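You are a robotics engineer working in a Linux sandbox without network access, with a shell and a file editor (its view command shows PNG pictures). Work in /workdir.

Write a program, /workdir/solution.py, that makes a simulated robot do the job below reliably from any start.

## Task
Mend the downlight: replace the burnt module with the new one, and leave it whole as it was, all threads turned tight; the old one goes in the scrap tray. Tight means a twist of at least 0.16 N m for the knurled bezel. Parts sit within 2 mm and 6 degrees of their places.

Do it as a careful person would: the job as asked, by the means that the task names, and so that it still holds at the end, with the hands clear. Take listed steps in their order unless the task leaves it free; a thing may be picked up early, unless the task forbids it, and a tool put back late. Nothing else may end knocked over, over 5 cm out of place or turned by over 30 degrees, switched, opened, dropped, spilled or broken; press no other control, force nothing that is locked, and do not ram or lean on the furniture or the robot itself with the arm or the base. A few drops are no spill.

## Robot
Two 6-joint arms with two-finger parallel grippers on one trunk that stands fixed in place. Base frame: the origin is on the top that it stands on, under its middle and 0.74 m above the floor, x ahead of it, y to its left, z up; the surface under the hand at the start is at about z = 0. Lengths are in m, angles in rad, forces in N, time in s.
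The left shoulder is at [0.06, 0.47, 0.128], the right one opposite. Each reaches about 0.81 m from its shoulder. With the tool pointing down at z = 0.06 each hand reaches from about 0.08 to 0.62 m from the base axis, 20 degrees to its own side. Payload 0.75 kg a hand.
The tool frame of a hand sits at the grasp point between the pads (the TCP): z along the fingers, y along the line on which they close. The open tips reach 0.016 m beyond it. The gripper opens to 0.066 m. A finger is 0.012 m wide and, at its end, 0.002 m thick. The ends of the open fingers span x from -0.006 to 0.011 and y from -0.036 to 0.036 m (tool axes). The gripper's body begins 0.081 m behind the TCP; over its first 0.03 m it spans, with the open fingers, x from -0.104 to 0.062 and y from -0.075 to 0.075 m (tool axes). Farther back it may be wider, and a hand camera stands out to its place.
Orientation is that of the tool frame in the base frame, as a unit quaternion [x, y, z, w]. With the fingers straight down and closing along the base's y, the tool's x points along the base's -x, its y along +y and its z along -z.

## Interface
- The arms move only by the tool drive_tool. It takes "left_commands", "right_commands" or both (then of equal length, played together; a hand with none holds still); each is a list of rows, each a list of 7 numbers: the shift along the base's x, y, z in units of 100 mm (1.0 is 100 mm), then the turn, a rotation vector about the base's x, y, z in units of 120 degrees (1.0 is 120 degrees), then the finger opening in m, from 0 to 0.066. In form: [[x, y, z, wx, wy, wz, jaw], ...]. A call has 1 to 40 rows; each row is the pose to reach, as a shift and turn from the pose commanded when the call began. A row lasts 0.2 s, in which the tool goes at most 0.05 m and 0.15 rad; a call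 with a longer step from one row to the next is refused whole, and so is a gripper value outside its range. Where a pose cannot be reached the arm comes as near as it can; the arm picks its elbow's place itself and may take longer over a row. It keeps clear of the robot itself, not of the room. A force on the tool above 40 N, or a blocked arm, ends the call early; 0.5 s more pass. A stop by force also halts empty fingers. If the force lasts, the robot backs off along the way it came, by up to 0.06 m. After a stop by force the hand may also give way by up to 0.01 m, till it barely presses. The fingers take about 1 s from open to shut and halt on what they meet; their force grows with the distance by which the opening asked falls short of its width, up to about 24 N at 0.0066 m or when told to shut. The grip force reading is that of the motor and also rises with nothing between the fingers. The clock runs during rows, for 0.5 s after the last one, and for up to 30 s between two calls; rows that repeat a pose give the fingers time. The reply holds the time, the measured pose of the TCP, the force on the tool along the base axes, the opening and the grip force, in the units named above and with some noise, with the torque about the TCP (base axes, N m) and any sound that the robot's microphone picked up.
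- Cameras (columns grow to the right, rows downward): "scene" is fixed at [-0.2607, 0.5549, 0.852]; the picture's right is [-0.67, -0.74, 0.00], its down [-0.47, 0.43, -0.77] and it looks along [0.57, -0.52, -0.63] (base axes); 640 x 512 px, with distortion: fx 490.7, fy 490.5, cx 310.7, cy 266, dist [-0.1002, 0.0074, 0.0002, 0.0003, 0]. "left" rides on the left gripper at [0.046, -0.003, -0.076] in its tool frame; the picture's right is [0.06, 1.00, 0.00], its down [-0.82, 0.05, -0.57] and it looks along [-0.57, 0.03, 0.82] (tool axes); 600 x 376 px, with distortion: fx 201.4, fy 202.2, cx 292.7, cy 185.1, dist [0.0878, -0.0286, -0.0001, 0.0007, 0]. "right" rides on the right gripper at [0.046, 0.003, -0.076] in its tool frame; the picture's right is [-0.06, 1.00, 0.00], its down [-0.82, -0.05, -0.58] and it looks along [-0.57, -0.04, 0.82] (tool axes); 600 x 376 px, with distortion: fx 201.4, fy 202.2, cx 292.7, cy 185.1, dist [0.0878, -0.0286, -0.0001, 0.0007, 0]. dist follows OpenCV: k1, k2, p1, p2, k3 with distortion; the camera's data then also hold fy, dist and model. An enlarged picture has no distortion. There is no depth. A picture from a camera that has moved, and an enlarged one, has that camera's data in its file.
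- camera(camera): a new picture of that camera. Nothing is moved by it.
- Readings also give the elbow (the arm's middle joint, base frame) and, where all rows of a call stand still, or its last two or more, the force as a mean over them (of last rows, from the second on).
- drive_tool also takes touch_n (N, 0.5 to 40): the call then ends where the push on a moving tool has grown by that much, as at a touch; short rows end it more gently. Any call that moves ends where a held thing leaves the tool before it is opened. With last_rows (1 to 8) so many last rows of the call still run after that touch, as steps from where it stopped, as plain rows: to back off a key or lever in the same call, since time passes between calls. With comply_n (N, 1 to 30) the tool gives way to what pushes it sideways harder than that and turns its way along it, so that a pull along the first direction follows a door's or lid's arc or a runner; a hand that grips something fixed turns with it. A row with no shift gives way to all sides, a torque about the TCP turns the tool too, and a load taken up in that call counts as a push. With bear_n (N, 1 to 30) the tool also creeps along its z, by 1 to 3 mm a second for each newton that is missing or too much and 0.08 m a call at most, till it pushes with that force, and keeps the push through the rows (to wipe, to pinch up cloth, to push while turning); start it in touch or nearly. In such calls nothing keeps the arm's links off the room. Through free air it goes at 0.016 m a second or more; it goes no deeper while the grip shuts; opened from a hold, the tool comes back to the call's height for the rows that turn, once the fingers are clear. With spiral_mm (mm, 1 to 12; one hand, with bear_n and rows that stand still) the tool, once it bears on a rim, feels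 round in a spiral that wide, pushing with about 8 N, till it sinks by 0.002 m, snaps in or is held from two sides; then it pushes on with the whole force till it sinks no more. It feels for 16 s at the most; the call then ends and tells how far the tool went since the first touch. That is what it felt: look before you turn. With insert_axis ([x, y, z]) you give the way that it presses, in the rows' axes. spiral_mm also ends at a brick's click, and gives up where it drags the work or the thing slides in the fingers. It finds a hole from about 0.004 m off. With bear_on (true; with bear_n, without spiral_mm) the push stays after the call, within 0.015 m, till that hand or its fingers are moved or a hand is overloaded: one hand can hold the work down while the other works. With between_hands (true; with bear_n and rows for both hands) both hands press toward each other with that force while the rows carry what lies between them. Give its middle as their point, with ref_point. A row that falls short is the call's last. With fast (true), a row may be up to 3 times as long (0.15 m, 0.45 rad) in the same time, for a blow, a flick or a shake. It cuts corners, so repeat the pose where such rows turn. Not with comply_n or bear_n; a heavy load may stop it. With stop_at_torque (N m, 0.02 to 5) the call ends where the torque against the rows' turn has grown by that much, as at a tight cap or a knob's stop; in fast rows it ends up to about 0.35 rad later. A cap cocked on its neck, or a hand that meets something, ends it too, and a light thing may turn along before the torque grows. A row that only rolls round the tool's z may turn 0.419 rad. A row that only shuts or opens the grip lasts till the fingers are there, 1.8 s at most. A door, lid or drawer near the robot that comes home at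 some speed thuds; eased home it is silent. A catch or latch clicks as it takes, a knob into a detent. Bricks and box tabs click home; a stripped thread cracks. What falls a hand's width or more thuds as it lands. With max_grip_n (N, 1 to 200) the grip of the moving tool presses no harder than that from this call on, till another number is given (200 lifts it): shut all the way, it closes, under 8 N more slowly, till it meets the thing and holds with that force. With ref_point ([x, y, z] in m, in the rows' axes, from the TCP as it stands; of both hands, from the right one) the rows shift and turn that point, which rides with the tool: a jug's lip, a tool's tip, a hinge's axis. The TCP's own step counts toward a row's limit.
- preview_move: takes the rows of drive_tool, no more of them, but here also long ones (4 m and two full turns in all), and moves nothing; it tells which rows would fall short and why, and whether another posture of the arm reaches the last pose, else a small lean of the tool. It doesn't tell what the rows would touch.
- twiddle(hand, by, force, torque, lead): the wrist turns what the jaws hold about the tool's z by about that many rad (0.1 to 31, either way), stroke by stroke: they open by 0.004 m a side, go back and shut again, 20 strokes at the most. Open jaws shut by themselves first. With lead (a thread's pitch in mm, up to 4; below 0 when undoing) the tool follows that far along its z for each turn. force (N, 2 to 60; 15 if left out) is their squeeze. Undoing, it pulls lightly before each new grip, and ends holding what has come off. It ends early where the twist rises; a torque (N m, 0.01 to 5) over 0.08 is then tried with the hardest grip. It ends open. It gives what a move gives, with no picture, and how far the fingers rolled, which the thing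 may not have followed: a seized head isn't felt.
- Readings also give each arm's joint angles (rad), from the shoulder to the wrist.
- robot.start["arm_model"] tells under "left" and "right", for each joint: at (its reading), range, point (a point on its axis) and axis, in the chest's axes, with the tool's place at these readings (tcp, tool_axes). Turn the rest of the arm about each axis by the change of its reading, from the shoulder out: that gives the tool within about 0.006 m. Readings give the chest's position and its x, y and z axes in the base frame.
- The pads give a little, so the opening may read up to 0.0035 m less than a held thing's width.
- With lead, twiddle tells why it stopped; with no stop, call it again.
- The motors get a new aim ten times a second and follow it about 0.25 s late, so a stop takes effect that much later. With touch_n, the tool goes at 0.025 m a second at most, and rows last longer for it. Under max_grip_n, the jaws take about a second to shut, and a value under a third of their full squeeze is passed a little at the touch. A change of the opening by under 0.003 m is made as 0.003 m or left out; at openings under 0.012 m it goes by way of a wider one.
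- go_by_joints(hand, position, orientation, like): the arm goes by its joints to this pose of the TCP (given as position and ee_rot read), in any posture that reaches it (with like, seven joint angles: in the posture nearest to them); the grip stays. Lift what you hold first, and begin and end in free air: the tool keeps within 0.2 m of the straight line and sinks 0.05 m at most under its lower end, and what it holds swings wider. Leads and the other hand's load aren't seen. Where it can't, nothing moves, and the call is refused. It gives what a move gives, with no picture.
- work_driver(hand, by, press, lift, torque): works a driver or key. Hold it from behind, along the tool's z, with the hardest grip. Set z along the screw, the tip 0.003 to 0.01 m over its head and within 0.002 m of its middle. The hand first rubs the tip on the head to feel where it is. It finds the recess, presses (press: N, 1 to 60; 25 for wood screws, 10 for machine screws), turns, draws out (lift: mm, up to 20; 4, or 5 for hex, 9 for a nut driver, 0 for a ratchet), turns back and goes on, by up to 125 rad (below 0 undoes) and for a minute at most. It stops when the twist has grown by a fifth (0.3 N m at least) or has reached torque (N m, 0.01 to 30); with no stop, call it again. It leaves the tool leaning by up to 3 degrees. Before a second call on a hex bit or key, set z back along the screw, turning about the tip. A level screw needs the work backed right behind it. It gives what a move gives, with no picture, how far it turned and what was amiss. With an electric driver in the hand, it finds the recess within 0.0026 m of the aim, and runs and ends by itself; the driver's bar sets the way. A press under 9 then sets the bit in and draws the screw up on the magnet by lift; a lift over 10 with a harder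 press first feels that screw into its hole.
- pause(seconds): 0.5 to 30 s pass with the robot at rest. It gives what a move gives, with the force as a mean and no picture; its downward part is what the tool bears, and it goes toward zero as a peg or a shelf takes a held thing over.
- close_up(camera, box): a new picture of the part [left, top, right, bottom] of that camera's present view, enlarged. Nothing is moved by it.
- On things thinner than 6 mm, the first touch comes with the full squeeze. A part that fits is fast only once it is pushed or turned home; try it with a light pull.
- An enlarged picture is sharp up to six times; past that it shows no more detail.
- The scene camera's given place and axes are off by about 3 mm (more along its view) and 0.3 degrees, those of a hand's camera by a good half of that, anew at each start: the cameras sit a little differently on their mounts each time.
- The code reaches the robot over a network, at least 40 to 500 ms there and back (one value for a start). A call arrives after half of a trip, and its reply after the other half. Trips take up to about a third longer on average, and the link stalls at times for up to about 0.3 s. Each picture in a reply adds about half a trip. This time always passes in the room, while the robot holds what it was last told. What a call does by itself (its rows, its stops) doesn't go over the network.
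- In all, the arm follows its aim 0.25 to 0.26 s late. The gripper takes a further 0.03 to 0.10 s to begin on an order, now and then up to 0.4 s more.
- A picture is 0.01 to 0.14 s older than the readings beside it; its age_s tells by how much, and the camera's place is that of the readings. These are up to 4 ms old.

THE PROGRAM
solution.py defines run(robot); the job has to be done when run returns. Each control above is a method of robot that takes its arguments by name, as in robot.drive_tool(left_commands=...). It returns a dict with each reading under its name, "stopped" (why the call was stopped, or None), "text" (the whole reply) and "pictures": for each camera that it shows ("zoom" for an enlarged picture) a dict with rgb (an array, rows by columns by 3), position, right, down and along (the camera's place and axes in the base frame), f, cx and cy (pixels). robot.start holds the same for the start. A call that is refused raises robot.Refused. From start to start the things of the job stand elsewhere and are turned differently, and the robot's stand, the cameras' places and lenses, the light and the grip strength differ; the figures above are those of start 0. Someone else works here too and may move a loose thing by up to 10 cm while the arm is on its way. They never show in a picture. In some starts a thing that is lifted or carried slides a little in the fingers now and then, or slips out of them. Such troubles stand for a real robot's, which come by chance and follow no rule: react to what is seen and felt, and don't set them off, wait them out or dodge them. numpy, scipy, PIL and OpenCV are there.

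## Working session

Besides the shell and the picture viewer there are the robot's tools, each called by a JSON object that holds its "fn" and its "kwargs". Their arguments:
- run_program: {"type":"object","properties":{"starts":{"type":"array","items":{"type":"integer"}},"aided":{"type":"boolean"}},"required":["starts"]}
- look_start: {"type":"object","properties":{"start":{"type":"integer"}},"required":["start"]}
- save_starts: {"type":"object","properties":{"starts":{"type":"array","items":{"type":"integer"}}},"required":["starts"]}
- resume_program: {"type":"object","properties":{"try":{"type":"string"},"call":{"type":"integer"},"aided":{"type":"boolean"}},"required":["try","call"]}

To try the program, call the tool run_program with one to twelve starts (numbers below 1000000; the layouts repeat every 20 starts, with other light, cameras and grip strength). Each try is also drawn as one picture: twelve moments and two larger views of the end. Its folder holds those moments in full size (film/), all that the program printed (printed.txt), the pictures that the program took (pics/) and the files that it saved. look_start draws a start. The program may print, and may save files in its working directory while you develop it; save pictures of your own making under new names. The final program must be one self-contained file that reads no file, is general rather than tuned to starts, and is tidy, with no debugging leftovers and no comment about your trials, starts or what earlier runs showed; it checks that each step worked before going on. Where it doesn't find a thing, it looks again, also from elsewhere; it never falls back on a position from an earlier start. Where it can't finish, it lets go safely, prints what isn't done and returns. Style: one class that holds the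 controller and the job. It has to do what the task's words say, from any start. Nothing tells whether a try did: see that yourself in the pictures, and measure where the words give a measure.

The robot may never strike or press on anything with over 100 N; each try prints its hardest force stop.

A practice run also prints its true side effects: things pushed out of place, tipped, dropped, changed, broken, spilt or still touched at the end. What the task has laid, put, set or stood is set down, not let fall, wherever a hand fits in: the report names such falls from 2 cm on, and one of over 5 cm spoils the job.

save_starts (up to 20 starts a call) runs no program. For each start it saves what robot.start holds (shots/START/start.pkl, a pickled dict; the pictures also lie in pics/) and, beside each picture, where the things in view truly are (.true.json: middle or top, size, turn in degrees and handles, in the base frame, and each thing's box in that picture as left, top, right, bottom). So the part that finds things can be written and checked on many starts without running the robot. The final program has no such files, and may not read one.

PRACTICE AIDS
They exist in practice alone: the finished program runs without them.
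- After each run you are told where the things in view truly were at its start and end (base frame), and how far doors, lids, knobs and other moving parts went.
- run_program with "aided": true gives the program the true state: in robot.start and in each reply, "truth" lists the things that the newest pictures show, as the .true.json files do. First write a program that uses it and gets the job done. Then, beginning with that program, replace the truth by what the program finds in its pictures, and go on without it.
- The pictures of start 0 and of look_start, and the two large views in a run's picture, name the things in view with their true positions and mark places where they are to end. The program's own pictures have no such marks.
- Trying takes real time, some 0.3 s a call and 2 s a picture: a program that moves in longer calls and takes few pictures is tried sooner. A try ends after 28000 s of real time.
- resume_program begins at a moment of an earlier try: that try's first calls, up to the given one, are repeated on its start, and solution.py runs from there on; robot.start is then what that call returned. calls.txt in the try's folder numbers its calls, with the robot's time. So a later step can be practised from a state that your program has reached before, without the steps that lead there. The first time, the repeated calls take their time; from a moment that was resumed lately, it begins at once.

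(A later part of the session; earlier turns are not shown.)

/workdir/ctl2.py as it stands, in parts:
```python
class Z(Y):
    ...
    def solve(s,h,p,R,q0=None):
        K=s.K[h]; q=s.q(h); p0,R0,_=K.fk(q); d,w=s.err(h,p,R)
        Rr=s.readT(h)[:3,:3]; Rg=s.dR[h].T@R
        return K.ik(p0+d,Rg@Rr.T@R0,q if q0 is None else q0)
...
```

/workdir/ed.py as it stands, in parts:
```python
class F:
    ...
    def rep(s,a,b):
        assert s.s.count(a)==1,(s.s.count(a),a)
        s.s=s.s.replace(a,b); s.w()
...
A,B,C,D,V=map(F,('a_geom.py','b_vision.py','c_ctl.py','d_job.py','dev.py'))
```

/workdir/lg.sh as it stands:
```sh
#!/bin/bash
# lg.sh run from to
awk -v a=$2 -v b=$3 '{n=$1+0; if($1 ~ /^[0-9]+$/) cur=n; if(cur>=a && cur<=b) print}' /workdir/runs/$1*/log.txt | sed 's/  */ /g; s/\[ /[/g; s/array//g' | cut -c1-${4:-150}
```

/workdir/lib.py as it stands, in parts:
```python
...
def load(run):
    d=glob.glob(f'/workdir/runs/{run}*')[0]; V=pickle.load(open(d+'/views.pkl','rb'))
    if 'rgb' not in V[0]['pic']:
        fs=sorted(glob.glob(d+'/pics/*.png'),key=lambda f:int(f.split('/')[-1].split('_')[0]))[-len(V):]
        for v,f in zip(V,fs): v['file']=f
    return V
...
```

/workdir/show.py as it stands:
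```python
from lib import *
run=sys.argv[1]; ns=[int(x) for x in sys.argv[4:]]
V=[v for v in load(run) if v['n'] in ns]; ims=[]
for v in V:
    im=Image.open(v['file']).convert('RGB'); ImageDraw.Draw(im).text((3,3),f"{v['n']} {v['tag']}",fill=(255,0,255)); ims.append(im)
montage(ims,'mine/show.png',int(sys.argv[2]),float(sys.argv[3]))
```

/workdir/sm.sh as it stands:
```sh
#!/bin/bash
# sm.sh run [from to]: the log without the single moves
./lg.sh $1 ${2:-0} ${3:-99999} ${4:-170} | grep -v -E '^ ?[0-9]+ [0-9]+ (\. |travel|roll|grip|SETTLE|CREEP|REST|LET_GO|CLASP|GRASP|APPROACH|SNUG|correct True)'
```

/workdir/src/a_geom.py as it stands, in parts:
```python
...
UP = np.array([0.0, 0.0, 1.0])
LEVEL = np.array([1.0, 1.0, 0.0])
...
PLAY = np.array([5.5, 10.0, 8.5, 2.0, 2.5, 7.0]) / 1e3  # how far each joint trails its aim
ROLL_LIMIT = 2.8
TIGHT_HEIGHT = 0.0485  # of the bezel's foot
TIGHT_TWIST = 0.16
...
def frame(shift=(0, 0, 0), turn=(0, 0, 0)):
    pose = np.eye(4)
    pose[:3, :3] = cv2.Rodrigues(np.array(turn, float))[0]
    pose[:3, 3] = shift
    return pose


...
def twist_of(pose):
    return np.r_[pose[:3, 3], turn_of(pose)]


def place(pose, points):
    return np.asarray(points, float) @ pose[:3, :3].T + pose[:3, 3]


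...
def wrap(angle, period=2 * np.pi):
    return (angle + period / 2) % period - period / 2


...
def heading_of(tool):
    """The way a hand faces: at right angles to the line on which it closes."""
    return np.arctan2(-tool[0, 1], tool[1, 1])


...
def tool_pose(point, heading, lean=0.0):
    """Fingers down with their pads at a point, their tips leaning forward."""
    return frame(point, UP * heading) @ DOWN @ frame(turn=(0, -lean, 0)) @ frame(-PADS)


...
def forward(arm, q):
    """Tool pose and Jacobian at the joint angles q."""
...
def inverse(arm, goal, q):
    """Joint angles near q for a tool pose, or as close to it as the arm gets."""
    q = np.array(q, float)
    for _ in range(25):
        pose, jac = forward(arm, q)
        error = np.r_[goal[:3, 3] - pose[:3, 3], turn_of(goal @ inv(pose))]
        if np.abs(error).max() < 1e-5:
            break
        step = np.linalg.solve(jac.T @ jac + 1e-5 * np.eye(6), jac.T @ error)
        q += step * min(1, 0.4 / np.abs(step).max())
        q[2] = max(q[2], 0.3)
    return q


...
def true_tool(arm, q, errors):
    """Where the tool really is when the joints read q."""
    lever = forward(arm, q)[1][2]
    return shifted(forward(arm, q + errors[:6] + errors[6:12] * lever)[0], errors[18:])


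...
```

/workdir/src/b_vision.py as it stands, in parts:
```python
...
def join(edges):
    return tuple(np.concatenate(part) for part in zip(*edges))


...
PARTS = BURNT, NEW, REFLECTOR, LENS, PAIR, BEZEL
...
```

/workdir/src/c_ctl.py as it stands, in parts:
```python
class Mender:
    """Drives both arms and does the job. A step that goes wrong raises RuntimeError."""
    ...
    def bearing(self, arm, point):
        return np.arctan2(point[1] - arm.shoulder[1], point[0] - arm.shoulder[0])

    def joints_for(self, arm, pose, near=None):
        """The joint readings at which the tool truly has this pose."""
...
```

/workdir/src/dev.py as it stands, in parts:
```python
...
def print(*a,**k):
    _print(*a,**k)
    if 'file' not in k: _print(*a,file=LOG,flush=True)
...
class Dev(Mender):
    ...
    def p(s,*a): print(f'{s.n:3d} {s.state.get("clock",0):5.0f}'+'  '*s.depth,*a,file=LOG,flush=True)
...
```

View /workdir/runs/032_start25/film.png

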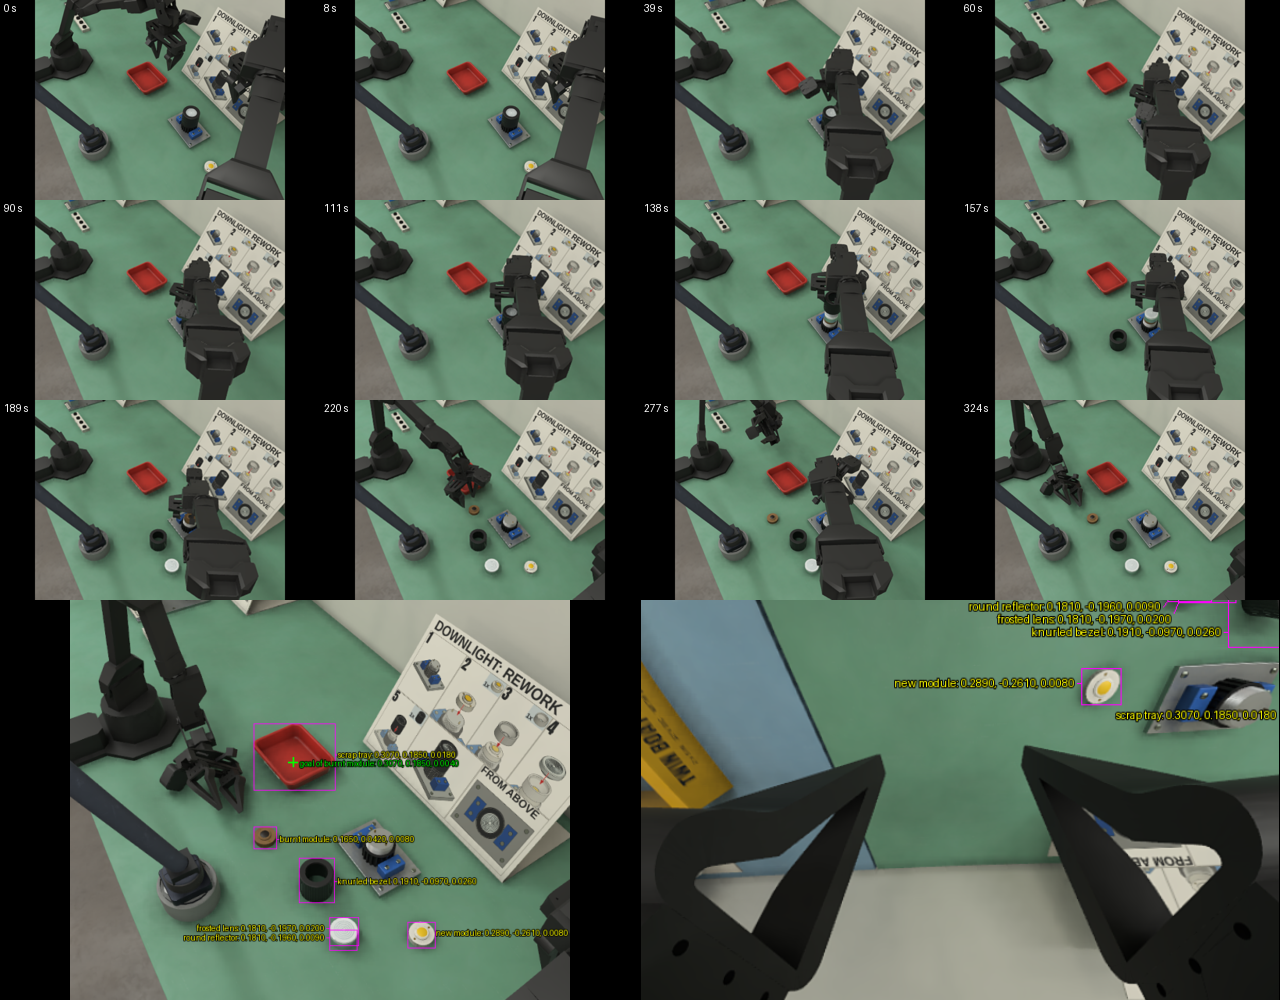

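```bash
cd /workdir && python - <<'E'
import pickle,numpy as np
np.set_printoptions(precision=2,suppress=True,linewidth=170)
L=pickle.load(open('runs/032_start25/log.pkl','rb'))
for n in list(range(183,192))+[200,201,202,212,214,215]:
    c,a,r=L[n-1]
    rows=np.array(a.get('left_commands',[[0]*7]))
    print(n,c,len(rows),rows[-1],r.get('left_joint angles'),r.get('left_position'),r.get('stopped'))
E
sed -n 183,192p runs/032_start25/calls.txt | cut -c1-300; python - <<'E'
import pickle
s=pickle.load(open('/workdir/shots/0/start.pkl','rb'))
print(s['arm_model']['left']['range'])
E
```

```text
183 close_up 1 [0 0 0 0 0 0 0] None None None
184 drive_tool 1 [ 0.02 -0.04  0.13 -0.01 -0.    0.    0.  ] [1.143, 0.393, 0.0, 1.712, -0.016, 0.836, -0.007] [0.2558, 0.0446, 0.0344] None
185 drive_tool 40 [-1.03  0.41  0.18  0.26 -0.63  1.25  0.  ] [1.306, 1.131, 0.0, 0.429, 0.03, 2.183, 3.054] [0.1818, 0.002, 0.0404] None
186 drive_tool 40 [ 0.38 -1.4  -0.05 -0.59 -0.22  0.07  0.  ] [1.306, 1.131, 0.0, 0.435, 0.03, 2.183, 3.054] [0.1814, 0.0029, 0.0395] None
187 drive_tool 2 [-0.13  0.52  0.1   0.11  0.03 -0.    0.  ] [1.307, 1.068, 0.0, 0.639, 0.03, 2.185, 3.058] [0.1734, 0.0316, 0.0339] None
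188 drive_tool 40 [-1.29 -0.24 -2.58  0.14  1.04  0.67  0.  ] [1.307, 1.068, 0.0, 0.625, 0.03, 2.187, 3.058] [0.1737, 0.0299, 0.0358] None
189 drive_tool 40 [ 0.96  1.41  2.34 -1.08  0.17  0.11  0.  ] [1.293, 1.07, 0.0, 0.623, 0.04, 2.189, 3.058] [0.1786, 0.0308, 0.0363] None
190 drive_tool 3 [ 0.25 -0.49  1.18  0.17  0.06 -0.02  0.  ] [1.293, 1.068, 0.0, 0.625, 0.04, 2.189, 3.058] [0.1785, 0.0309, 0.0363] None
191 drive_tool 1 [ 0.    0.    0.   -0.   -0.    0.    0.07] [1.293, 1.068, 0.0, 0.625, 0.04, 2.187, 3.058] [0.1784, 0.0308, 0.0362] None
200 drive_tool 1 [-0.04  0.09  0.03 -0.06 -0.02 -0.    0.06] [1.293, 0.817, 0.0, 0.96, 0.04, 1.977, 3.06] [0.1729, 0.0462, 0.0657] None
201 drive_tool 6 [-0.15  0.24 -0.07 -0.24 -0.07  0.02  0.06] [1.304, 0.339, 0.0, 1.682, 0.047, 1.201, 3.061] [0.1595, 0.0721, 0.0621] None
202 drive_tool 40 [ 1.85  3.72  1.65 -0.93  0.62 -0.42  0.06] [0.239, 0.297, 0.0, 2.157, 1.302, 2.187, 1.691] [0.2446, 0.2634, 0.2277] None
212 drive_tool 32 [-3.52 -2.02  2.   -0.32  0.32 -0.43  0.06] [0.239, 0.298, 0.0, 2.166, 1.311, 2.19, 1.686] [0.244, 0.2633, 0.2277] None
214 drive_tool 32 [-2.07 -0.18  2.16 -1.06  0.15  0.26  0.06] [0.239, 0.297, 0.0, 2.173, 1.312, 2.19, 1.686] [0.2431, 0.2634, 0.2273] None
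215 drive_tool 24 [-2.77 -0.39 -4.39  0.04 -0.14  0.68  0.06] [0.895, 0.335, 0.0, 2.566, 1.918, 1.241, 1.145] [0.1116, 0.1212, 0.0529] stopped in row 9 (left hand): the force on the tool passed its limit at 48 N (the readings are from after the stop); the commanded pose is now the measured one
183 229.3 s close_up
184 230.3 s drive_tool
185 238.4 s drive_tool
186 239.2 s drive_tool
187 240.2 s drive_tool
188 241.2 s drive_tool
189 242.0 s drive_tool
190 242.8 s drive_tool
191 244.3 s drive_tool
192 245.9 s drive_tool
[[-3.05433, 3.05433], [-1.81514, 1.22173], [0.0, 0.0], [0.03491, 3.10669], [-3.05433, 3.05433], [-1.8326, 2.19911], [-3.05433, 3.05433]]
```

```bash
cd /workdir && cat runs/032_start24/printed.txt | cut -c1-150| head -10; ./sm.sh 032_start24 | awk '/FAULT/{c++} c>=1' | cut -c1-190 | head -120
```

```text
FAULT tumble bezel [-87. -21.  80.]
Trouble: dropped.
FAULT tumble new module [-103.   15.   68.]
Trouble: dropped.
Trouble: the new module is nowhere to be seen.
Trouble: the new module is nowhere to be seen.
Trouble: the new module is nowhere to be seen.
Trouble: the new module is nowhere to be seen.
Trouble: the new module is nowhere to be seen.
Trouble: the new module is nowhere to be seen.
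FAULT tumble bezel [-87. -21. 80.]
Trouble: dropped.
 96 148 ==== recover {'burn': [318, -40, 68, 0], 'refl': [318, -40, 80, 0], 'lens': [318, -40, 91, 0], 'new ': [189, -292, 8, 0]}
104 156 REVIEW
106 158 sight right [318. -40. 0.] ['burn', 'refl', 'lens', 'refl', 'beze'] share 0.92 score 205 reflector with its lens at [-0.79 0.03 71.04] tilt 0.2 yaw -0.0
106 158 ==== step {'burn': [318, -40, 68, 0], 'new ': [189, -292, 8, 0], 'refl': [317, -40, 80, 0], 'lens': [317, -40, 91, 0]}
106 158 FIND
106 158 scan scene bezel
108 158 sight scene [220.85 -80.32 0. ] ['beze'] share 0.98 score 159 bezel at [224.46 -87.88 -4.79] tilt 0.4 yaw 0.0
108 158 ==== step {'burn': [318, -40, 68, 0], 'new ': [189, -292, 8, 0], 'refl': [317, -40, 80, 0], 'lens': [317, -40, 91, 0], 'beze': [224, -88, 26, 0]}
108 158 TAKE lens
110 162 sight right [317.21 -39.97 84.12] ['burn', 'refl', 'lens', 'refl'] share 0.92 score 207 reflector with its lens at [-1.02 -0.22 70.81] tilt 0.3 yaw -0.0
121 172 inspect reflector with its lens at [-2.14 -1.25 86.64] tilt 0.1 yaw -0.1 d [0.41 -0.72 -0.04] 0.1
121 172 ==== step {'burn': [318, -40, 68, 0], 'new ': [189, -292, 8, 0], 'beze': [224, -88, 26, 0]}
122 172 SET_DOWN right [290. -190. 0.]
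126 176 inspect reflector with its lens at [289.63 -190.45 13.81] tilt 0.2 yaw -8.7 d [-0.15 0.07 -0.28] 0.0
137 185 sight right [289.29 -189.75 13.47] ['refl', 'lens', 'refl'] share 0.90 score 196 reflector with its lens at [289.1 -189.19 0.36] tilt 0.3 yaw -180.0
137 185 ==== step {'burn': [318, -40, 68, 0], 'new ': [189, -292, 8, 0], 'beze': [224, -88, 26, 0], 'refl': [289, -189, 9, 0], 'lens': [289, -189, 20, 0]}
137 185 TAKE burnt module
140 189 sight right [318. -40. 67.5] ['burn'] share 0.91 score 154 burnt module at [-0.55 -0.61 59.87] tilt 0.1 yaw 0.0
151 198 inspect burnt module at [-0.63 0.95 82.03] tilt 0.3 yaw -0.2 d [0.25 -0.28 0.07] 0.3
151 198 ==== step {'new ': [189, -292, 8, 0], 'beze': [224, -88, 26, 0], 'refl': [289, -189, 9, 0], 'lens': [289, -189, 20, 0]}
152 198 SET_DOWN right [200. 10. 0.]
155 202 inspect burnt module at [200.77 9.87 12.77] tilt 0.0 yaw 14.7 d [-0.01 0.66 0.06] 0.1
164 209 sight right [200.58 10.51 8.05] ['burn'] share 0.89 score 149 burnt module at [199.91 11.45 -0.6 ] tilt 0.2 yaw -180.0
164 209 ==== step {'new ': [189, -292, 8, 0], 'beze': [224, -88, 26, 0], 'refl': [289, -189, 9, 0], 'lens': [289, -189, 20, 0], 'burn': [200, 11, 8, 0]}
164 209 TAKE burnt module
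168 219 sight left [199.9 11.4 7.5] ['burn'] share 0.79 score 121 burnt module at [196.12 1.37 0.92] tilt 2.7 yaw 180.0
178 228 inspect burnt module at [202.68 2.28 14.33] tilt 0.6 yaw 177.7 d [-1.68 -1.02 0.36] 0.7
178 228 ==== step {'new ': [189, -292, 8, 0], 'beze': [224, -88, 26, 0], 'refl': [289, -189, 9, 0], 'lens': [289, -189, 20, 0]}
178 228 SCRAP left
181 233 inspect burnt module at [311.53 243.13 65.61] tilt 0.5 yaw -150.6 d [-0.76 -0.06 -0.24] 0.2
182 233 locate scrap tray [310.67 241.33] 0
182 233 SET_DOWN left [310.67 241.33 4. ]
184 239 inspect burnt module at [311.66 241.54 17.06] tilt 0.2 yaw -151.4 d [0.25 -0.37 -0.07] 0.2
194 247 sight left [310.66 240.45 11.13] ['burn'] share 0.67 score 88 burnt module at [310.5 239.95 4.04] tilt 0.2 yaw 0.0
194 247 ==== step {'new ': [189, -292, 8, 0], 'beze': [224, -88, 26, 0], 'refl': [289, -189, 9, 0], 'lens': [289, -189, 20, 0], 'burn': [310, 240, 12, 0]}
194 247 TAKE new module
198 256 sight right [189.46 -291.65 7.61] ['new '] share 0.93 score 177 new module at [181.42 -287.87 0.19] tilt 0.0 yaw 50.4
207 265 inspect new module at [182.93 -288.76 12.44] tilt 0.5 yaw 50.2 d [1.78 -0.46 0.69] 0.3
207 265 ==== step {'beze': [224, -88, 26, 0], 'refl': [289, -189, 9, 0], 'lens': [289, -189, 20, 0], 'burn': [310, 240, 12, 0]}
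FAULT tumble new module [-103. 15. 68.]
Trouble: dropped.
211 273 ==== recover {'beze': [224, -88, 26, 0], 'refl': [289, -189, 9, 0], 'lens': [289, -189, 20, 0], 'burn': [310, 240, 12, 0]}
220 282 REVIEW
222 284 sight right [318. -40. 0.] ['new '] None
224 288 sight right [318. -40. 0.] ['new '] None
226 295 sight right [318. -40. 0.] ['new '] None
226 295 ==== step {'beze': [224, -88, 26, 0], 'refl': [289, -189, 9, 0], 'lens': [289, -189, 20, 0], 'burn': [310, 240, 12, 0]}
226 295 FIND
226 295 scan scene new module
228 295 sight scene [209.29 -31.43 0. ] ['new '] share 0.91 score 173 new module at [215.19 -39.77 -4.46] tilt 0.3 yaw 80.9
228 295 ==== step {'beze': [224, -88, 26, 0], 'refl': [289, -189, 9, 0], 'lens': [289, -189, 20, 0], 'burn': [310, 240, 12, 0], 'new ': [215, -40, 8, 0]}
228 295 TAKE new module
231 302 sight right [215.19 -39.77 7.6 ] ['new '] None
231 302 ==== step {'beze': [224, -88, 26, 0], 'refl': [289, -189, 9, 0], 'lens': [289, -189, 20, 0], 'burn': [310, 240, 12, 0]}
231 302 FIND
231 302 scan scene new module
233 302 sight scene [321.67 273.33 0. ] ['new '] None
234 302 sight scene [222.86 285.71 0. ] ['new '] None
235 302 sight scene [415. 257.5 0. ] ['new '] None
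235 302 scan left new module
237 302 sight left [280. 100. 0.] ['new '] None
238 302 sight left [390. 111.67 0. ] ['new '] None
239 302 sight left [393. 181. 0.] ['new '] None
239 302 scan right new module
241 302 sight right [203.75 -23.75 0. ] ['new '] None
242 302 sight right [375. -50. 0.] ['new '] None
243 302 sight right [222.5 643.33 0. ] ['new '] None
243 302 REVIEW
246 333 sight right [318. -40. 0.] ['new '] None
248 338 sight right [318. -40. 0.] ['new '] None
250 345 sight right [318. -40. 0.] ['new '] None
251 351 scan scene new module
253 351 sight scene [321.67 273.33 0. ] ['new '] None
254 351 sight scene [222.86 285.71 0. ] ['new '] None
255 351 sight scene [415. 257.5 0. ] ['new '] None
256 364 scan right new module
258 364 sight right [429.29 72.86 0. ] ['new '] None
259 364 sight right [380. -30. 0.] ['new '] None
260 371 scan right new module
262 371 sight right [182. -41. 0.] ['new '] None
263 371 sight right [21.67 -26.67 0. ] ['new '] None
264 371 sight right [45. 21.67 0. ] ['new '] None
265 383 scan right new module
267 383 sight right [608.75 -343.75 0. ] ['new '] None
268 388 scan right new module
271 393 scan left new module
273 393 sight left [193.33 -43.33 0. ] ['new '] share 0.90 score 170 new module at [200.32 -50.67 3.13] tilt 2.7 yaw 82.7
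273 393 ==== step {'beze': [224, -88, 26, 0], 'refl': [289, -189, 9, 0], 'lens': [289, -189, 20, 0], 'burn': [310, 240, 12, 0], 'new ': [200, -51, 8, 3]}
273 393 TAKE new module
277 404 sight right [200.32 -50.67 8.46] ['new '] None
277 404 ==== step {'beze': [224, -88, 26, 0], 'refl': [289, -189, 9, 0], 'lens': [289, -189, 20, 0], 'burn': [310, 240, 12, 0]}
277 404 FIND
277 404 scan scene new module
279 404 sight scene [321.67 273.33 0. ] ['new '] None
280 404 sight scene [218.75 287.5 0. ] ['new '] None
281 404 sight scene [416.25 263.75 0. ] ['new '] None
281 404 scan left new module
283 404 sight left [400. 125. 0.] ['new '] None
283 404 scan right new module
285 404 sight right [203.33 -23.33 0. ] ['new '] None
285 404 REVIEW
288 425 sight right [318. -40. 0.] ['new '] None
290 429 sight right [318. -40. 0.] ['new '] None
292 435 sight right [318. -40. 0.] ['new '] None
293 442 scan scene new module
295 442 sight scene [321.67 273.33 0. ] ['new '] None
296 442 sight scene [221.67 285.83 0. ] ['new '] None
297 442 sight scene [413.33 261.67 0. ] ['new '] None
298 453 scan right new module
300 453 sight right [430. 72.86 0. ] ['new '] None
301 453 sight right [380. -30. 0.] ['new '] None
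302 453 sight right [430. -370. 0.] ['new '] None
303 462 scan right new module
305 462 sight right [182.5 -40. 0. ] ['new '] None
306 462 sight right [21.67 -26.67 0. ] ['new '] None
307 462 sight right [40. 30. 0.] ['new '] None
308 473 scan right new module
310 473 sight right [295. -140. 0.] ['new '] None
```

```bash
cd /workdir && python show.py 032_start24 3 0.7 228 231 241 262 273 277
```

```text
(no output)
```

View /workdir/mine/show.png

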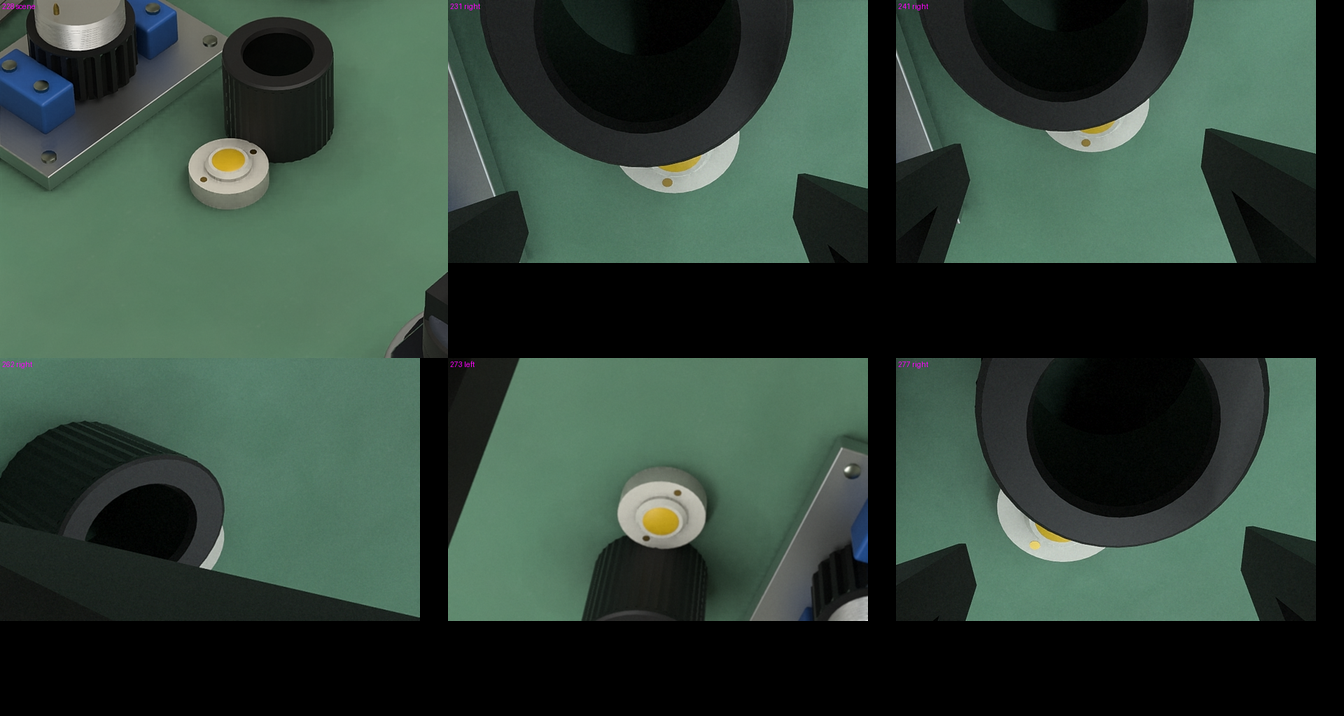

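```bash
cd /workdir && cat runs/032_start55/printed.txt | cut -c1-150| head -10; ./sm.sh 032_start55 | awk '/FAULT/{c++} c>=2' | cut -c1-190 | head -90
```

```text
FAULT edge bezel [ 21.  33. 141.]
Trouble: dropped.
FAULT edge reflector with its lens [-30.  13.  97.]
Trouble: dropped.
Not done: the reflector is not fitted; the lens is not fitted; the bezel is not fitted; the bezel is not tightened on the mended lamp.
FAULT edge reflector with its lens [-30. 13. 97.]
Trouble: dropped.
261 340 ==== recover {'beze': [425, 186, 26, 0], 'burn': [302, 281, 11, 0], 'new ': [317, -2, 68, 0]}
268 347 REVIEW
270 348 sight left [317.33 -2.67 0. ] ['new ', 'refl', 'lens', 'refl'] share 0.76 score 126 new module at [0.42 0.44 59.6 ] tilt 0.2 yaw -89.7
270 348 ==== step {'beze': [425, 186, 26, 0], 'burn': [302, 281, 11, 0], 'new ': [318, -2, 67, 0]}
270 348 FIND
270 348 scan scene reflector
272 348 sight scene [209. 56. 0.] ['refl', 'lens', 'refl'] share 0.92 score 126 reflector at [186.39 38.21 2.17] tilt 158.8 yaw -119.6
272 348 ==== step {'beze': [425, 186, 26, 0], 'burn': [302, 281, 11, 0], 'new ': [318, -2, 67, 0], 'refl': [186, 38, 17, 159]}
272 348 FIND
272 348 scan scene lens
274 348 sight scene [215. 62.14 0. ] ['lens'] share 0.61 score 60 lens at [203.61 52.43 2.85] tilt 179.5 yaw 60.3
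274 348 ==== step {'beze': [425, 186, 26, 0], 'burn': [302, 281, 11, 0], 'new ': [318, -2, 67, 0], 'refl': [186, 38, 17, 159], 'lens': [204, 52, 7, 180]}
274 348 TAKE reflector
277 365 sight left [186.39 38.21 16.53] ['refl'] None
277 365 ==== step {'beze': [425, 186, 26, 0], 'burn': [302, 281, 11, 0], 'new ': [318, -2, 67, 0], 'lens': [204, 52, 7, 180]}
277 365 FIND
277 365 scan scene reflector
279 365 sight scene [245. 85. 0.] ['refl'] None
280 365 sight scene [196. 16.5 0. ] ['refl'] share 0.92 score 127 reflector at [186.24 38.43 2.34] tilt 158.7 yaw -149.8
280 365 ==== step {'beze': [425, 186, 26, 0], 'burn': [302, 281, 11, 0], 'new ': [318, -2, 67, 0], 'lens': [204, 52, 7, 180], 'refl': [186, 38, 17, 159]}
280 365 TAKE reflector
282 370 sight left [186.24 38.43 16.55] ['refl'] None
282 370 ==== step {'beze': [425, 186, 26, 0], 'burn': [302, 281, 11, 0], 'new ': [318, -2, 67, 0], 'lens': [204, 52, 7, 180]}
282 370 FIND
282 370 scan scene reflector
284 370 sight scene [190.83 18.33 0. ] ['refl'] share 0.94 score 130 reflector at [186.21 38.44 2.36] tilt 158.8 yaw -119.7
284 370 ==== step {'beze': [425, 186, 26, 0], 'burn': [302, 281, 11, 0], 'new ': [318, -2, 67, 0], 'lens': [204, 52, 7, 180], 'refl': [186, 38, 17, 159]}
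284 370 TAKE reflector
286 374 sight left [186.21 38.44 16.54] ['refl'] None
286 374 ==== step {'beze': [425, 186, 26, 0], 'burn': [302, 281, 11, 0], 'new ': [318, -2, 67, 0], 'lens': [204, 52, 7, 180]}
286 374 FIND
286 374 scan scene reflector
288 374 sight scene [192.86 17.14 0. ] ['refl'] share 0.91 score 125 reflector at [186.48 38.24 2.04] tilt 158.7 yaw 179.7
288 374 ==== step {'beze': [425, 186, 26, 0], 'burn': [302, 281, 11, 0], 'new ': [318, -2, 67, 0], 'lens': [204, 52, 7, 180], 'refl': [186, 38, 17, 159]}
288 374 TAKE reflector
290 377 sight left [186.48 38.24 16.56] ['refl'] None
290 377 ==== step {'beze': [425, 186, 26, 0], 'burn': [302, 281, 11, 0], 'new ': [318, -2, 67, 0], 'lens': [204, 52, 7, 180]}
290 377 FIND
290 377 scan scene reflector
292 377 sight scene [195. 16.11 0. ] ['refl'] share 0.93 score 127 reflector at [186.42 38.32 2.12] tilt 158.7 yaw 179.8
292 377 ==== step {'beze': [425, 186, 26, 0], 'burn': [302, 281, 11, 0], 'new ': [318, -2, 67, 0], 'lens': [204, 52, 7, 180], 'refl': [186, 38, 17, 159]}
292 377 TAKE reflector
294 381 sight left [186.42 38.32 16.55] ['refl'] None
294 381 ==== step {'beze': [425, 186, 26, 0], 'burn': [302, 281, 11, 0], 'new ': [318, -2, 67, 0], 'lens': [204, 52, 7, 180]}
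294 381 FIND
294 381 scan scene reflector
296 381 sight scene [191. 18. 0.] ['refl'] share 0.94 score 131 reflector at [186.24 38.42 2.33] tilt 158.7 yaw -119.7
296 381 ==== step {'beze': [425, 186, 26, 0], 'burn': [302, 281, 11, 0], 'new ': [318, -2, 67, 0], 'lens': [204, 52, 7, 180], 'refl': [186, 38, 17, 159]}
296 381 TAKE reflector
298 385 sight left [186.24 38.42 16.55] ['refl'] None
298 385 ==== step {'beze': [425, 186, 26, 0], 'burn': [302, 281, 11, 0], 'new ': [318, -2, 67, 0], 'lens': [204, 52, 7, 180]}
298 385 FIND
298 385 scan scene reflector
300 385 sight scene [191. 18. 0.] ['refl'] share 0.94 score 129 reflector at [186.33 38.31 2.21] tilt 158.8 yaw -149.8
300 385 ==== step {'beze': [425, 186, 26, 0], 'burn': [302, 281, 11, 0], 'new ': [318, -2, 67, 0], 'lens': [204, 52, 7, 180], 'refl': [186, 38, 17, 159]}
300 385 TAKE reflector
302 389 sight left [186.33 38.31 16.54] ['refl'] None
302 389 ==== step {'beze': [425, 186, 26, 0], 'burn': [302, 281, 11, 0], 'new ': [318, -2, 67, 0], 'lens': [204, 52, 7, 180]}
302 389 FIND
302 389 scan scene reflector
304 389 sight scene [190.83 18.33 0. ] ['refl'] share 0.94 score 130 reflector at [186.22 38.43 2.35] tilt 158.8 yaw -149.8
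304 389 ==== step {'beze': [425, 186, 26, 0], 'burn': [302, 281, 11, 0], 'new ': [318, -2, 67, 0], 'lens': [204, 52, 7, 180], 'refl': [186, 38, 17, 159]}
304 389 TAKE reflector
306 393 sight left [186.22 38.43 16.54] ['refl'] None
306 393 ==== step {'beze': [425, 186, 26, 0], 'burn': [302, 281, 11, 0], 'new ': [318, -2, 67, 0], 'lens': [204, 52, 7, 180]}
306 393 FIND
306 393 scan scene reflector
308 393 sight scene [193.33 17.5 0. ] ['refl'] share 0.92 score 126 reflector at [186.28 38.47 2.27] tilt 158.7 yaw -149.8
308 393 ==== step {'beze': [425, 186, 26, 0], 'burn': [302, 281, 11, 0], 'new ': [318, -2, 67, 0], 'lens': [204, 52, 7, 180], 'refl': [186, 38, 17, 159]}
308 393 TAKE reflector
310 397 sight left [186.28 38.47 16.56] ['refl'] None
310 397 ==== step {'beze': [425, 186, 26, 0], 'burn': [302, 281, 11, 0], 'new ': [318, -2, 67, 0], 'lens': [204, 52, 7, 180]}
310 397 FIND
310 397 scan scene reflector
312 397 sight scene [190.83 18.33 0. ] ['refl'] share 0.95 score 132 reflector at [186.2 38.45 2.38] tilt 158.8 yaw -149.8
312 397 ==== step {'beze': [425, 186, 26, 0], 'burn': [302, 281, 11, 0], 'new ': [318, -2, 67, 0], 'lens': [204, 52, 7, 180], 'refl': [186, 38, 17, 159]}
312 397 TAKE reflector
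314 400 sight left [186.2 38.45 16.54] ['refl'] None
314 400 ==== step {'beze': [425, 186, 26, 0], 'burn': [302, 281, 11, 0], 'new ': [318, -2, 67, 0], 'lens': [204, 52, 7, 180]}
314 400 FIND
314 400 scan scene reflector
316 400 sight scene [194.29 16.43 0. ] ['refl'] share 0.92 score 126 reflector at [186.49 38.2 2.08] tilt 158.7 yaw 179.8
316 400 ==== step {'beze': [425, 186, 26, 0], 'burn': [302, 281, 11, 0], 'new ': [318, -2, 67, 0], 'lens': [204, 52, 7, 180], 'refl': [186, 38, 17, 159]}
316 400 TAKE reflector
318 404 sight left [186.49 38.2 16.54] ['refl'] None
318 404 ==== step {'beze': [425, 186, 26, 0], 'burn': [302, 281, 11, 0], 'new ': [318, -2, 67, 0], 'lens': [204, 52, 7, 180]}
318 404 FIND
318 404 scan scene reflector
```

```bash
cd /workdir && python show.py 032_start55 3 0.7 272 274 277 282 286 290; ./lg.sh 032_start55 274 283 200
```

```text
274 348 sight scene [215. 62.14 0. ] ['lens'] share 0.61 score 60 lens at [203.61 52.43 2.85] tilt 179.5 yaw 60.3
274 348 ==== step {'beze': [425, 186, 26, 0], 'burn': [302, 281, 11, 0], 'new ': [318, -2, 67, 0], 'refl': [186, 38, 17, 159], 'lens': [204, 52, 7, 180]}
274 348 TAKE reflector
274 348 REST right
274 348 APPROACH left reflector 
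275 364 travel err [1.4 -1.4 28.2] l [-97.9 77.7 78.6] tilt [-30.3 -36.1] q6 2.27 F [1.4, -0.8, 0.8] M [0.05, -0.03, 0.06] w 0.062
276 365 travel err [0.5 0.1 0.3] l [-98.8 79.1 50.6] tilt [-30.2 -36.3] q6 2.35 F [1.1, -0.7, 1.5] M [0.02, 0.06, -0.02] w 0.062
277 365 sight left [186.39 38.21 16.53] ['refl'] None
277 365 ==== step {'beze': [425, 186, 26, 0], 'burn': [302, 281, 11, 0], 'new ': [318, -2, 67, 0], 'lens': [204, 52, 7, 180]}
277 365 FIND
277 365 scan scene reflector
279 365 sight scene [245. 85. 0.] ['refl'] None
280 365 sight scene [196. 16.5 0. ] ['refl'] share 0.92 score 127 reflector at [186.24 38.43 2.34] tilt 158.7 yaw -149.8
280 365 ==== step {'beze': [425, 186, 26, 0], 'burn': [302, 281, 11, 0], 'new ': [318, -2, 67, 0], 'lens': [204, 52, 7, 180], 'refl': [186, 38, 17, 159]}
280 365 TAKE reflector
280 365 REST right
280 365 APPROACH left reflector 
281 370 travel err [2.3 -1. -0.3] l [-97.2 78.2 50.2] tilt [-30.5 -36.3] q6 2.35 F [-3.3, 1.6, -0.2] M [0.0, -0.05, 0.06] w 0.062
282 370 sight left [186.24 38.43 16.55] ['refl'] None
282 370 ==== step {'beze': [425, 186, 26, 0], 'burn': [302, 281, 11, 0], 'new ': [318, -2, 67, 0], 'lens': [204, 52, 7, 180]}
282 370 FIND
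282 370 scan scene reflector
```

View /workdir/mine/show.png

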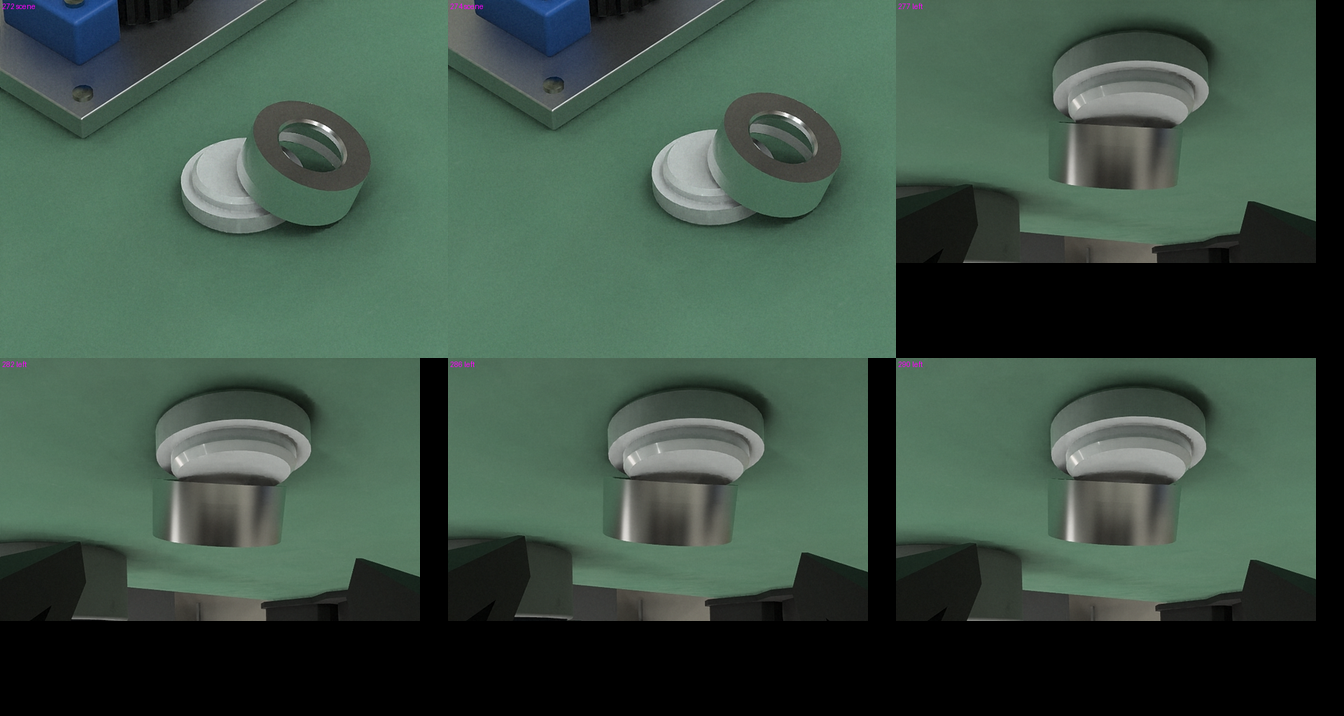

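```bash
cd /workdir && cat > an60.py <<'E'
import pickle,base64,glob,sys
src=''.join(open(f'src/{f}.py').read() for f in 'a_geom b_vision c_ctl d_job'.split()); exec(src)
np.set_printoptions(precision=2,suppress=True,linewidth=170)
def marks(run):
    return [(int(l.split()[0]),pickle.loads(base64.b64decode(l.split()[1]))) for l in open(glob.glob(f'runs/{run}*')[0]+'/marks.txt')]
def mender(d):
    s=Mender.__new__(Mender); s.__dict__.update(d); N={p.name:p for p in PARTS}
    s.places={N[n]:p for n,p in s.places.items()}
    for a in s.arms.values(): a.part=a.part and N[a.part]
    return s
if __name__=='__main__':
    D=[]
    for r in glob.glob('runs/03[12]*'):
        for n,d in marks(r[5:]):
            for a in d['arms'].values(): D.append((np.abs(a.aim-a.q).max(),r,n))
    D.sort(reverse=True); print([ (round(a,3),r[5:],n) for a,r,n in D if '032_start25' not in r][:8], np.median([d[0] for d in D]))
    s=mender(dict(marks('032_start25'))[183]); a=s.arms['left']; b=s.bearing(a,s.jig[:3,3])
    for lean in -.5,-.3,.7,.9:
        g=tool_pose(s.jig[:3,3]+(-.131,.054,.078),b,lean); q=s.joints_for(a,g); print(lean,q,twist_of(inv(g)@true_tool(a,q,a.errors))*1e3)
E
python an60.py
```

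```text
[(np.float64(0.319), '032_start22', 574), (np.float64(0.301), '032_start22', 568), (np.float64(0.301), '032_start22', 566), (np.float64(0.292), '032_start22', 522), (np.float64(0.292), '032_start22', 520), (np.float64(0.291), '032_start22', 545), (np.float64(0.291), '032_start22', 543), (np.float64(0.287), '032_start22', 552)] 0.013178587148944935
-0.5 [-1.34  1.86  1.91 -3.16  2.45 -3.26] [   68.01    47.83   383.46   242.72 -2279.99   110.16]
-0.3 [-1.31  1.84  0.31 -2.81  3.12 -2.96] [ 118.92   34.79  188.61 -295.52 1876.28  -48.72]
0.7 [-1.4   0.29  1.84  0.46  0.41 -0.61] [ 0. -0.  0.  0.  0.  0.]
0.9 [-1.42  0.28  1.99  1.56  0.24 -1.71] [-0.  0. -0. -0. -0. -0.]
```

```bash
cd /workdir && cp -r src src_old6 && cat ed.py && python - <<'E'
from ed import *
A.rep('''        step = np.linalg.solve(jac.T @ jac + 1e-5 * np.eye(6), jac.T @ error)
        q += step * min(1, 0.4 / np.abs(step).max())
        q[2] = max(q[2], 0.3)
''','''        downhill = jac.T @ error
        jac *= np.where(downhill < 0, q > LOWEST, q < HIGHEST)
        step = np.linalg.solve(jac.T @ jac + (1e-5 + 0.02 * error @ error) * np.eye(6), jac.T @ error)
        q = np.clip(q + step * min(1, 0.4 / (np.abs(step).max() + 1e-9)), LOWEST, HIGHEST)
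''')
A.rep('''ROLL_LIMIT = 2.8
''','''LOWEST, HIGHEST = np.array([(-3, 3), (-1.8, 1.2), (0.3, 3.1), (-3, 3), (-1.8, 2.19), (-np.inf, np.inf)]).T
ROLL_LIMIT = 2.8
''')
E
cat > an61.py <<'E'
from an60 import *
s=mender(dict(marks('032_start25'))[183]); rng=np.random.default_rng(0)
old={}; exec(open('src_old6/a_geom.py').read(),old)
bad=0; out=[]; diff=0
for k in range(1500):
    a=s.arms['left' if k%2 else 'right']; b=rng.uniform(-1.4,1.4); d=rng.uniform(.2,.7)
    g=tool_pose(place(frame(a.shoulder*LEVEL,UP*b),(d,0,rng.uniform(0,.25))),b+rng.uniform(-2.6,2.6),rng.uniform(-.72,.98))
    q0=np.array([b,.1,1.7,0,1.3,wrap(b-heading_of(g))]); q=inverse(a,g,q0); qo=old['inverse'](a,g,q0)
    e=twist_of(inv(g)@forward(a,q)[0]); eo=twist_of(inv(g)@forward(a,qo)[0])
    okold=norm(eo)<1e-3 and (qo>LOWEST).all() and (qo<HIGHEST).all() and qo[4]>.4 and abs(qo[3])<1.9
    if okold and norm(e)>1e-4: bad+=1; print('lost',qo,q,e*1e3)
    if norm(e)>1e-3: out.append((norm(e[:3]),norm(e[3:]),d,*q))
out=np.array(out); print(bad,len(out)); print(np.percentile(out,[0,5,50,95,100],axis=0))
E
python an61.py; python an60.py
```

```text
class F:
    def __init__(s,n): s.n='/workdir/src/'+n; s.s=open(s.n).read()
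    def rep(s,a,b):
        assert s.s.count(a)==1,(s.s.count(a),a)
        s.s=s.s.replace(a,b); s.w()
    def cut(s,a,b,new):
        i=s.s.index(a); j=s.s.index(b,i) if b else len(s.s)
        s.s=s.s[:i]+new+s.s[j:]; s.w()
    def w(s): open(s.n,'w').write(s.s)
A,B,C,D,V=map(F,('a_geom.py','b_vision.py','c_ctl.py','d_job.py','dev.py'))
0 394
[[ 0.    0.    0.35 -1.59  0.34  0.3  -1.07  1.17 -2.58]
 [ 0.01  0.    0.5  -1.22  0.78  0.3  -0.71  1.61 -2.34]
 [ 0.07  0.01  0.61  0.04  1.    0.3  -0.02  1.98 -0.02]
 [ 0.16  0.04  0.69  1.24  1.2   0.63  0.66  2.19  2.39]
 [ 0.23  0.31  0.7   1.59  1.2   1.22  1.    2.19  2.59]]
[(np.float64(0.319), '032_start22', 574), (np.float64(0.301), '032_start22', 568), (np.float64(0.301), '032_start22', 566), (np.float64(0.292), '032_start22', 522), (np.float64(0.292), '032_start22', 520), (np.float64(0.291), '032_start22', 545), (np.float64(0.291), '032_start22', 543), (np.float64(0.287), '032_start22', 552)] 0.013178587148944935
-0.5 [-1.3   1.09  0.36 -0.08  2.23 -0.18] [29.91  6.04 30.    1.58 -7.91 -0.  ]
-0.3 [-1.31  1.06  0.31 -0.04  2.11 -0.18] [10.99  1.84 -0.48 -0.89 -1.18  0.26]
0.7 [-1.4   0.29  1.84  0.46  0.41 -0.61] [ 0. -0.  0.  0.  0.  0.]
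0.9 [-1.42  0.28  1.99  1.56  0.24 -1.71] [ 0.  0. -0. -0.  0.  0.]
```

```bash
cd /workdir && for r in runs/03[012]*; do awk -v r=$r '/SETTLE/{s=1; prev=last; next} s&&/ \. /{ if ($4+0< -0.5) print r, prevk, "|", $0; s=0} /CREEP/{prevk=k} /GRASP|SEAT|CLASP/{k=$3} !/ \. /{s=0} {last=$0}' $r/log.txt | sed 's/  */ /g' | cut -c1-170; done | grep -v start22 | head -40
```

```text
runs/030_start44 CLASP | 53 106 . -2.0 r [ 0.2 0.5 79.5] tilt [0.1 0.3] q6 2.81 F [2.0, 3.5, -0.2] M [0.01, 0.03, 0.03] w 0.0661
runs/030_start44 CLASP | 324 465 . -0.9 r [ 0.7 1. 82.6] tilt [0.3 0.6] q6 -2.80 F [-1.8, -2.9, 0.1] M [-0.05, 0.0, -0.01] w 0.0657
runs/030_start54 CLASP | 32 58 . -1.0 l [-0.4 0.3 79.2] tilt [ 0.4 -0.2] q6 2.78 F [-3.6, 6.0, -1.6] M [-0.03, -0.06, -0.04] w 0.0659
runs/030_start54 CLASP | 322 403 . -10.6 l [ 1.5 -1.2 89.7] tilt [0. 0.1] q6 -2.83 F [4.5, -6.3, 0.1] M [0.06, 0.06, -0.04] w 0.0659
runs/031_start30 CLASP | 323 555 . -2.1 l [ 1.5 -0.8 77.5] tilt [ 0.4 -0.8] q6 -2.79 F [1.6, -2.3, -0.2] M [0.03, 0.04, -0.01] w 0.0659
runs/031_start45 CLASP | 347 548 . -1.1 r [ 1.4 0.2 79.2] tilt [0.2 0.3] q6 -2.81 F [-1.9, -3.0, 0.4] M [-0.05, 0.04, -0.07] w 0.066
runs/031_start52 CLASP | 40 84 . -2.3 l [-0.1 0.6 82.1] tilt [-0. -0.3] q6 2.81 F [-0.7, 1.4, 0.0] M [-0.02, -0.01, 0.06] w 0.0655
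runs/031_start56 CLASP | 46 84 . -1.3 l [ 2.3 -1.4 78.4] tilt [ 0.3 -0.2] q6 2.80 F [-3.4, 6.0, -1.1] M [-0.01, -0.02, -0.04] w 0.0659
runs/031_start56 CLASP | 350 446 . -1.6 l [ 0.8 -0.1 79.6] tilt [-0.2 0.5] q6 -2.81 F [3.6, -3.8, 0.9] M [0.02, 0.01, -0.07] w 0.0659
runs/031_start57 CLASP | 356 461 . -1.5 l [-0.6 -0.3 76.1] tilt [-0.2 0.3] q6 -2.81 F [2.1, -5.1, -0.4] M [0.04, 0.0, -0.02] w 0.0659
runs/031_start58 CLASP | 50 98 . -1.3 r [-1.6 -0.2 75.6] tilt [-0.2 -0.3] q6 2.82 F [4.1, 4.7, -0.6] M [-0.03, 0.05, 0.06] w 0.0661
runs/031_start58 CLASP | 340 488 . -1.4 r [-1.9 -1.4 72.6] tilt [-0.4 -0.8] q6 -2.79 F [4.0, 4.5, -0.2] M [-0.03, 0.0, 0.05] w 0.0661
runs/031_start58 CLASP | 349 505 . -2.8 r [ 0.6 -0.8 74.9] tilt [ 0. -0.2] q6 -2.78 F [2.8, 3.9, -0.3] M [0.01, 0.01, 0.02] w 0.0661
runs/032_start25 CLASP | 51 96 . -1.3 r [ 2.3 0.3 79.3] tilt [0. 0.2] q6 2.82 F [2.5, 3.5, -0.5] M [-0.02, -0.01, 0.06] w 0.0656
runs/032_start59 CLASP | 420 541 . -4.2 r [ 1.4 2.7 77.4] tilt [0.7 0.4] q6 -2.79 F [0.9, -0.2, 1.5] M [-0.02, 0.05, 0.05] w 0.0655
```

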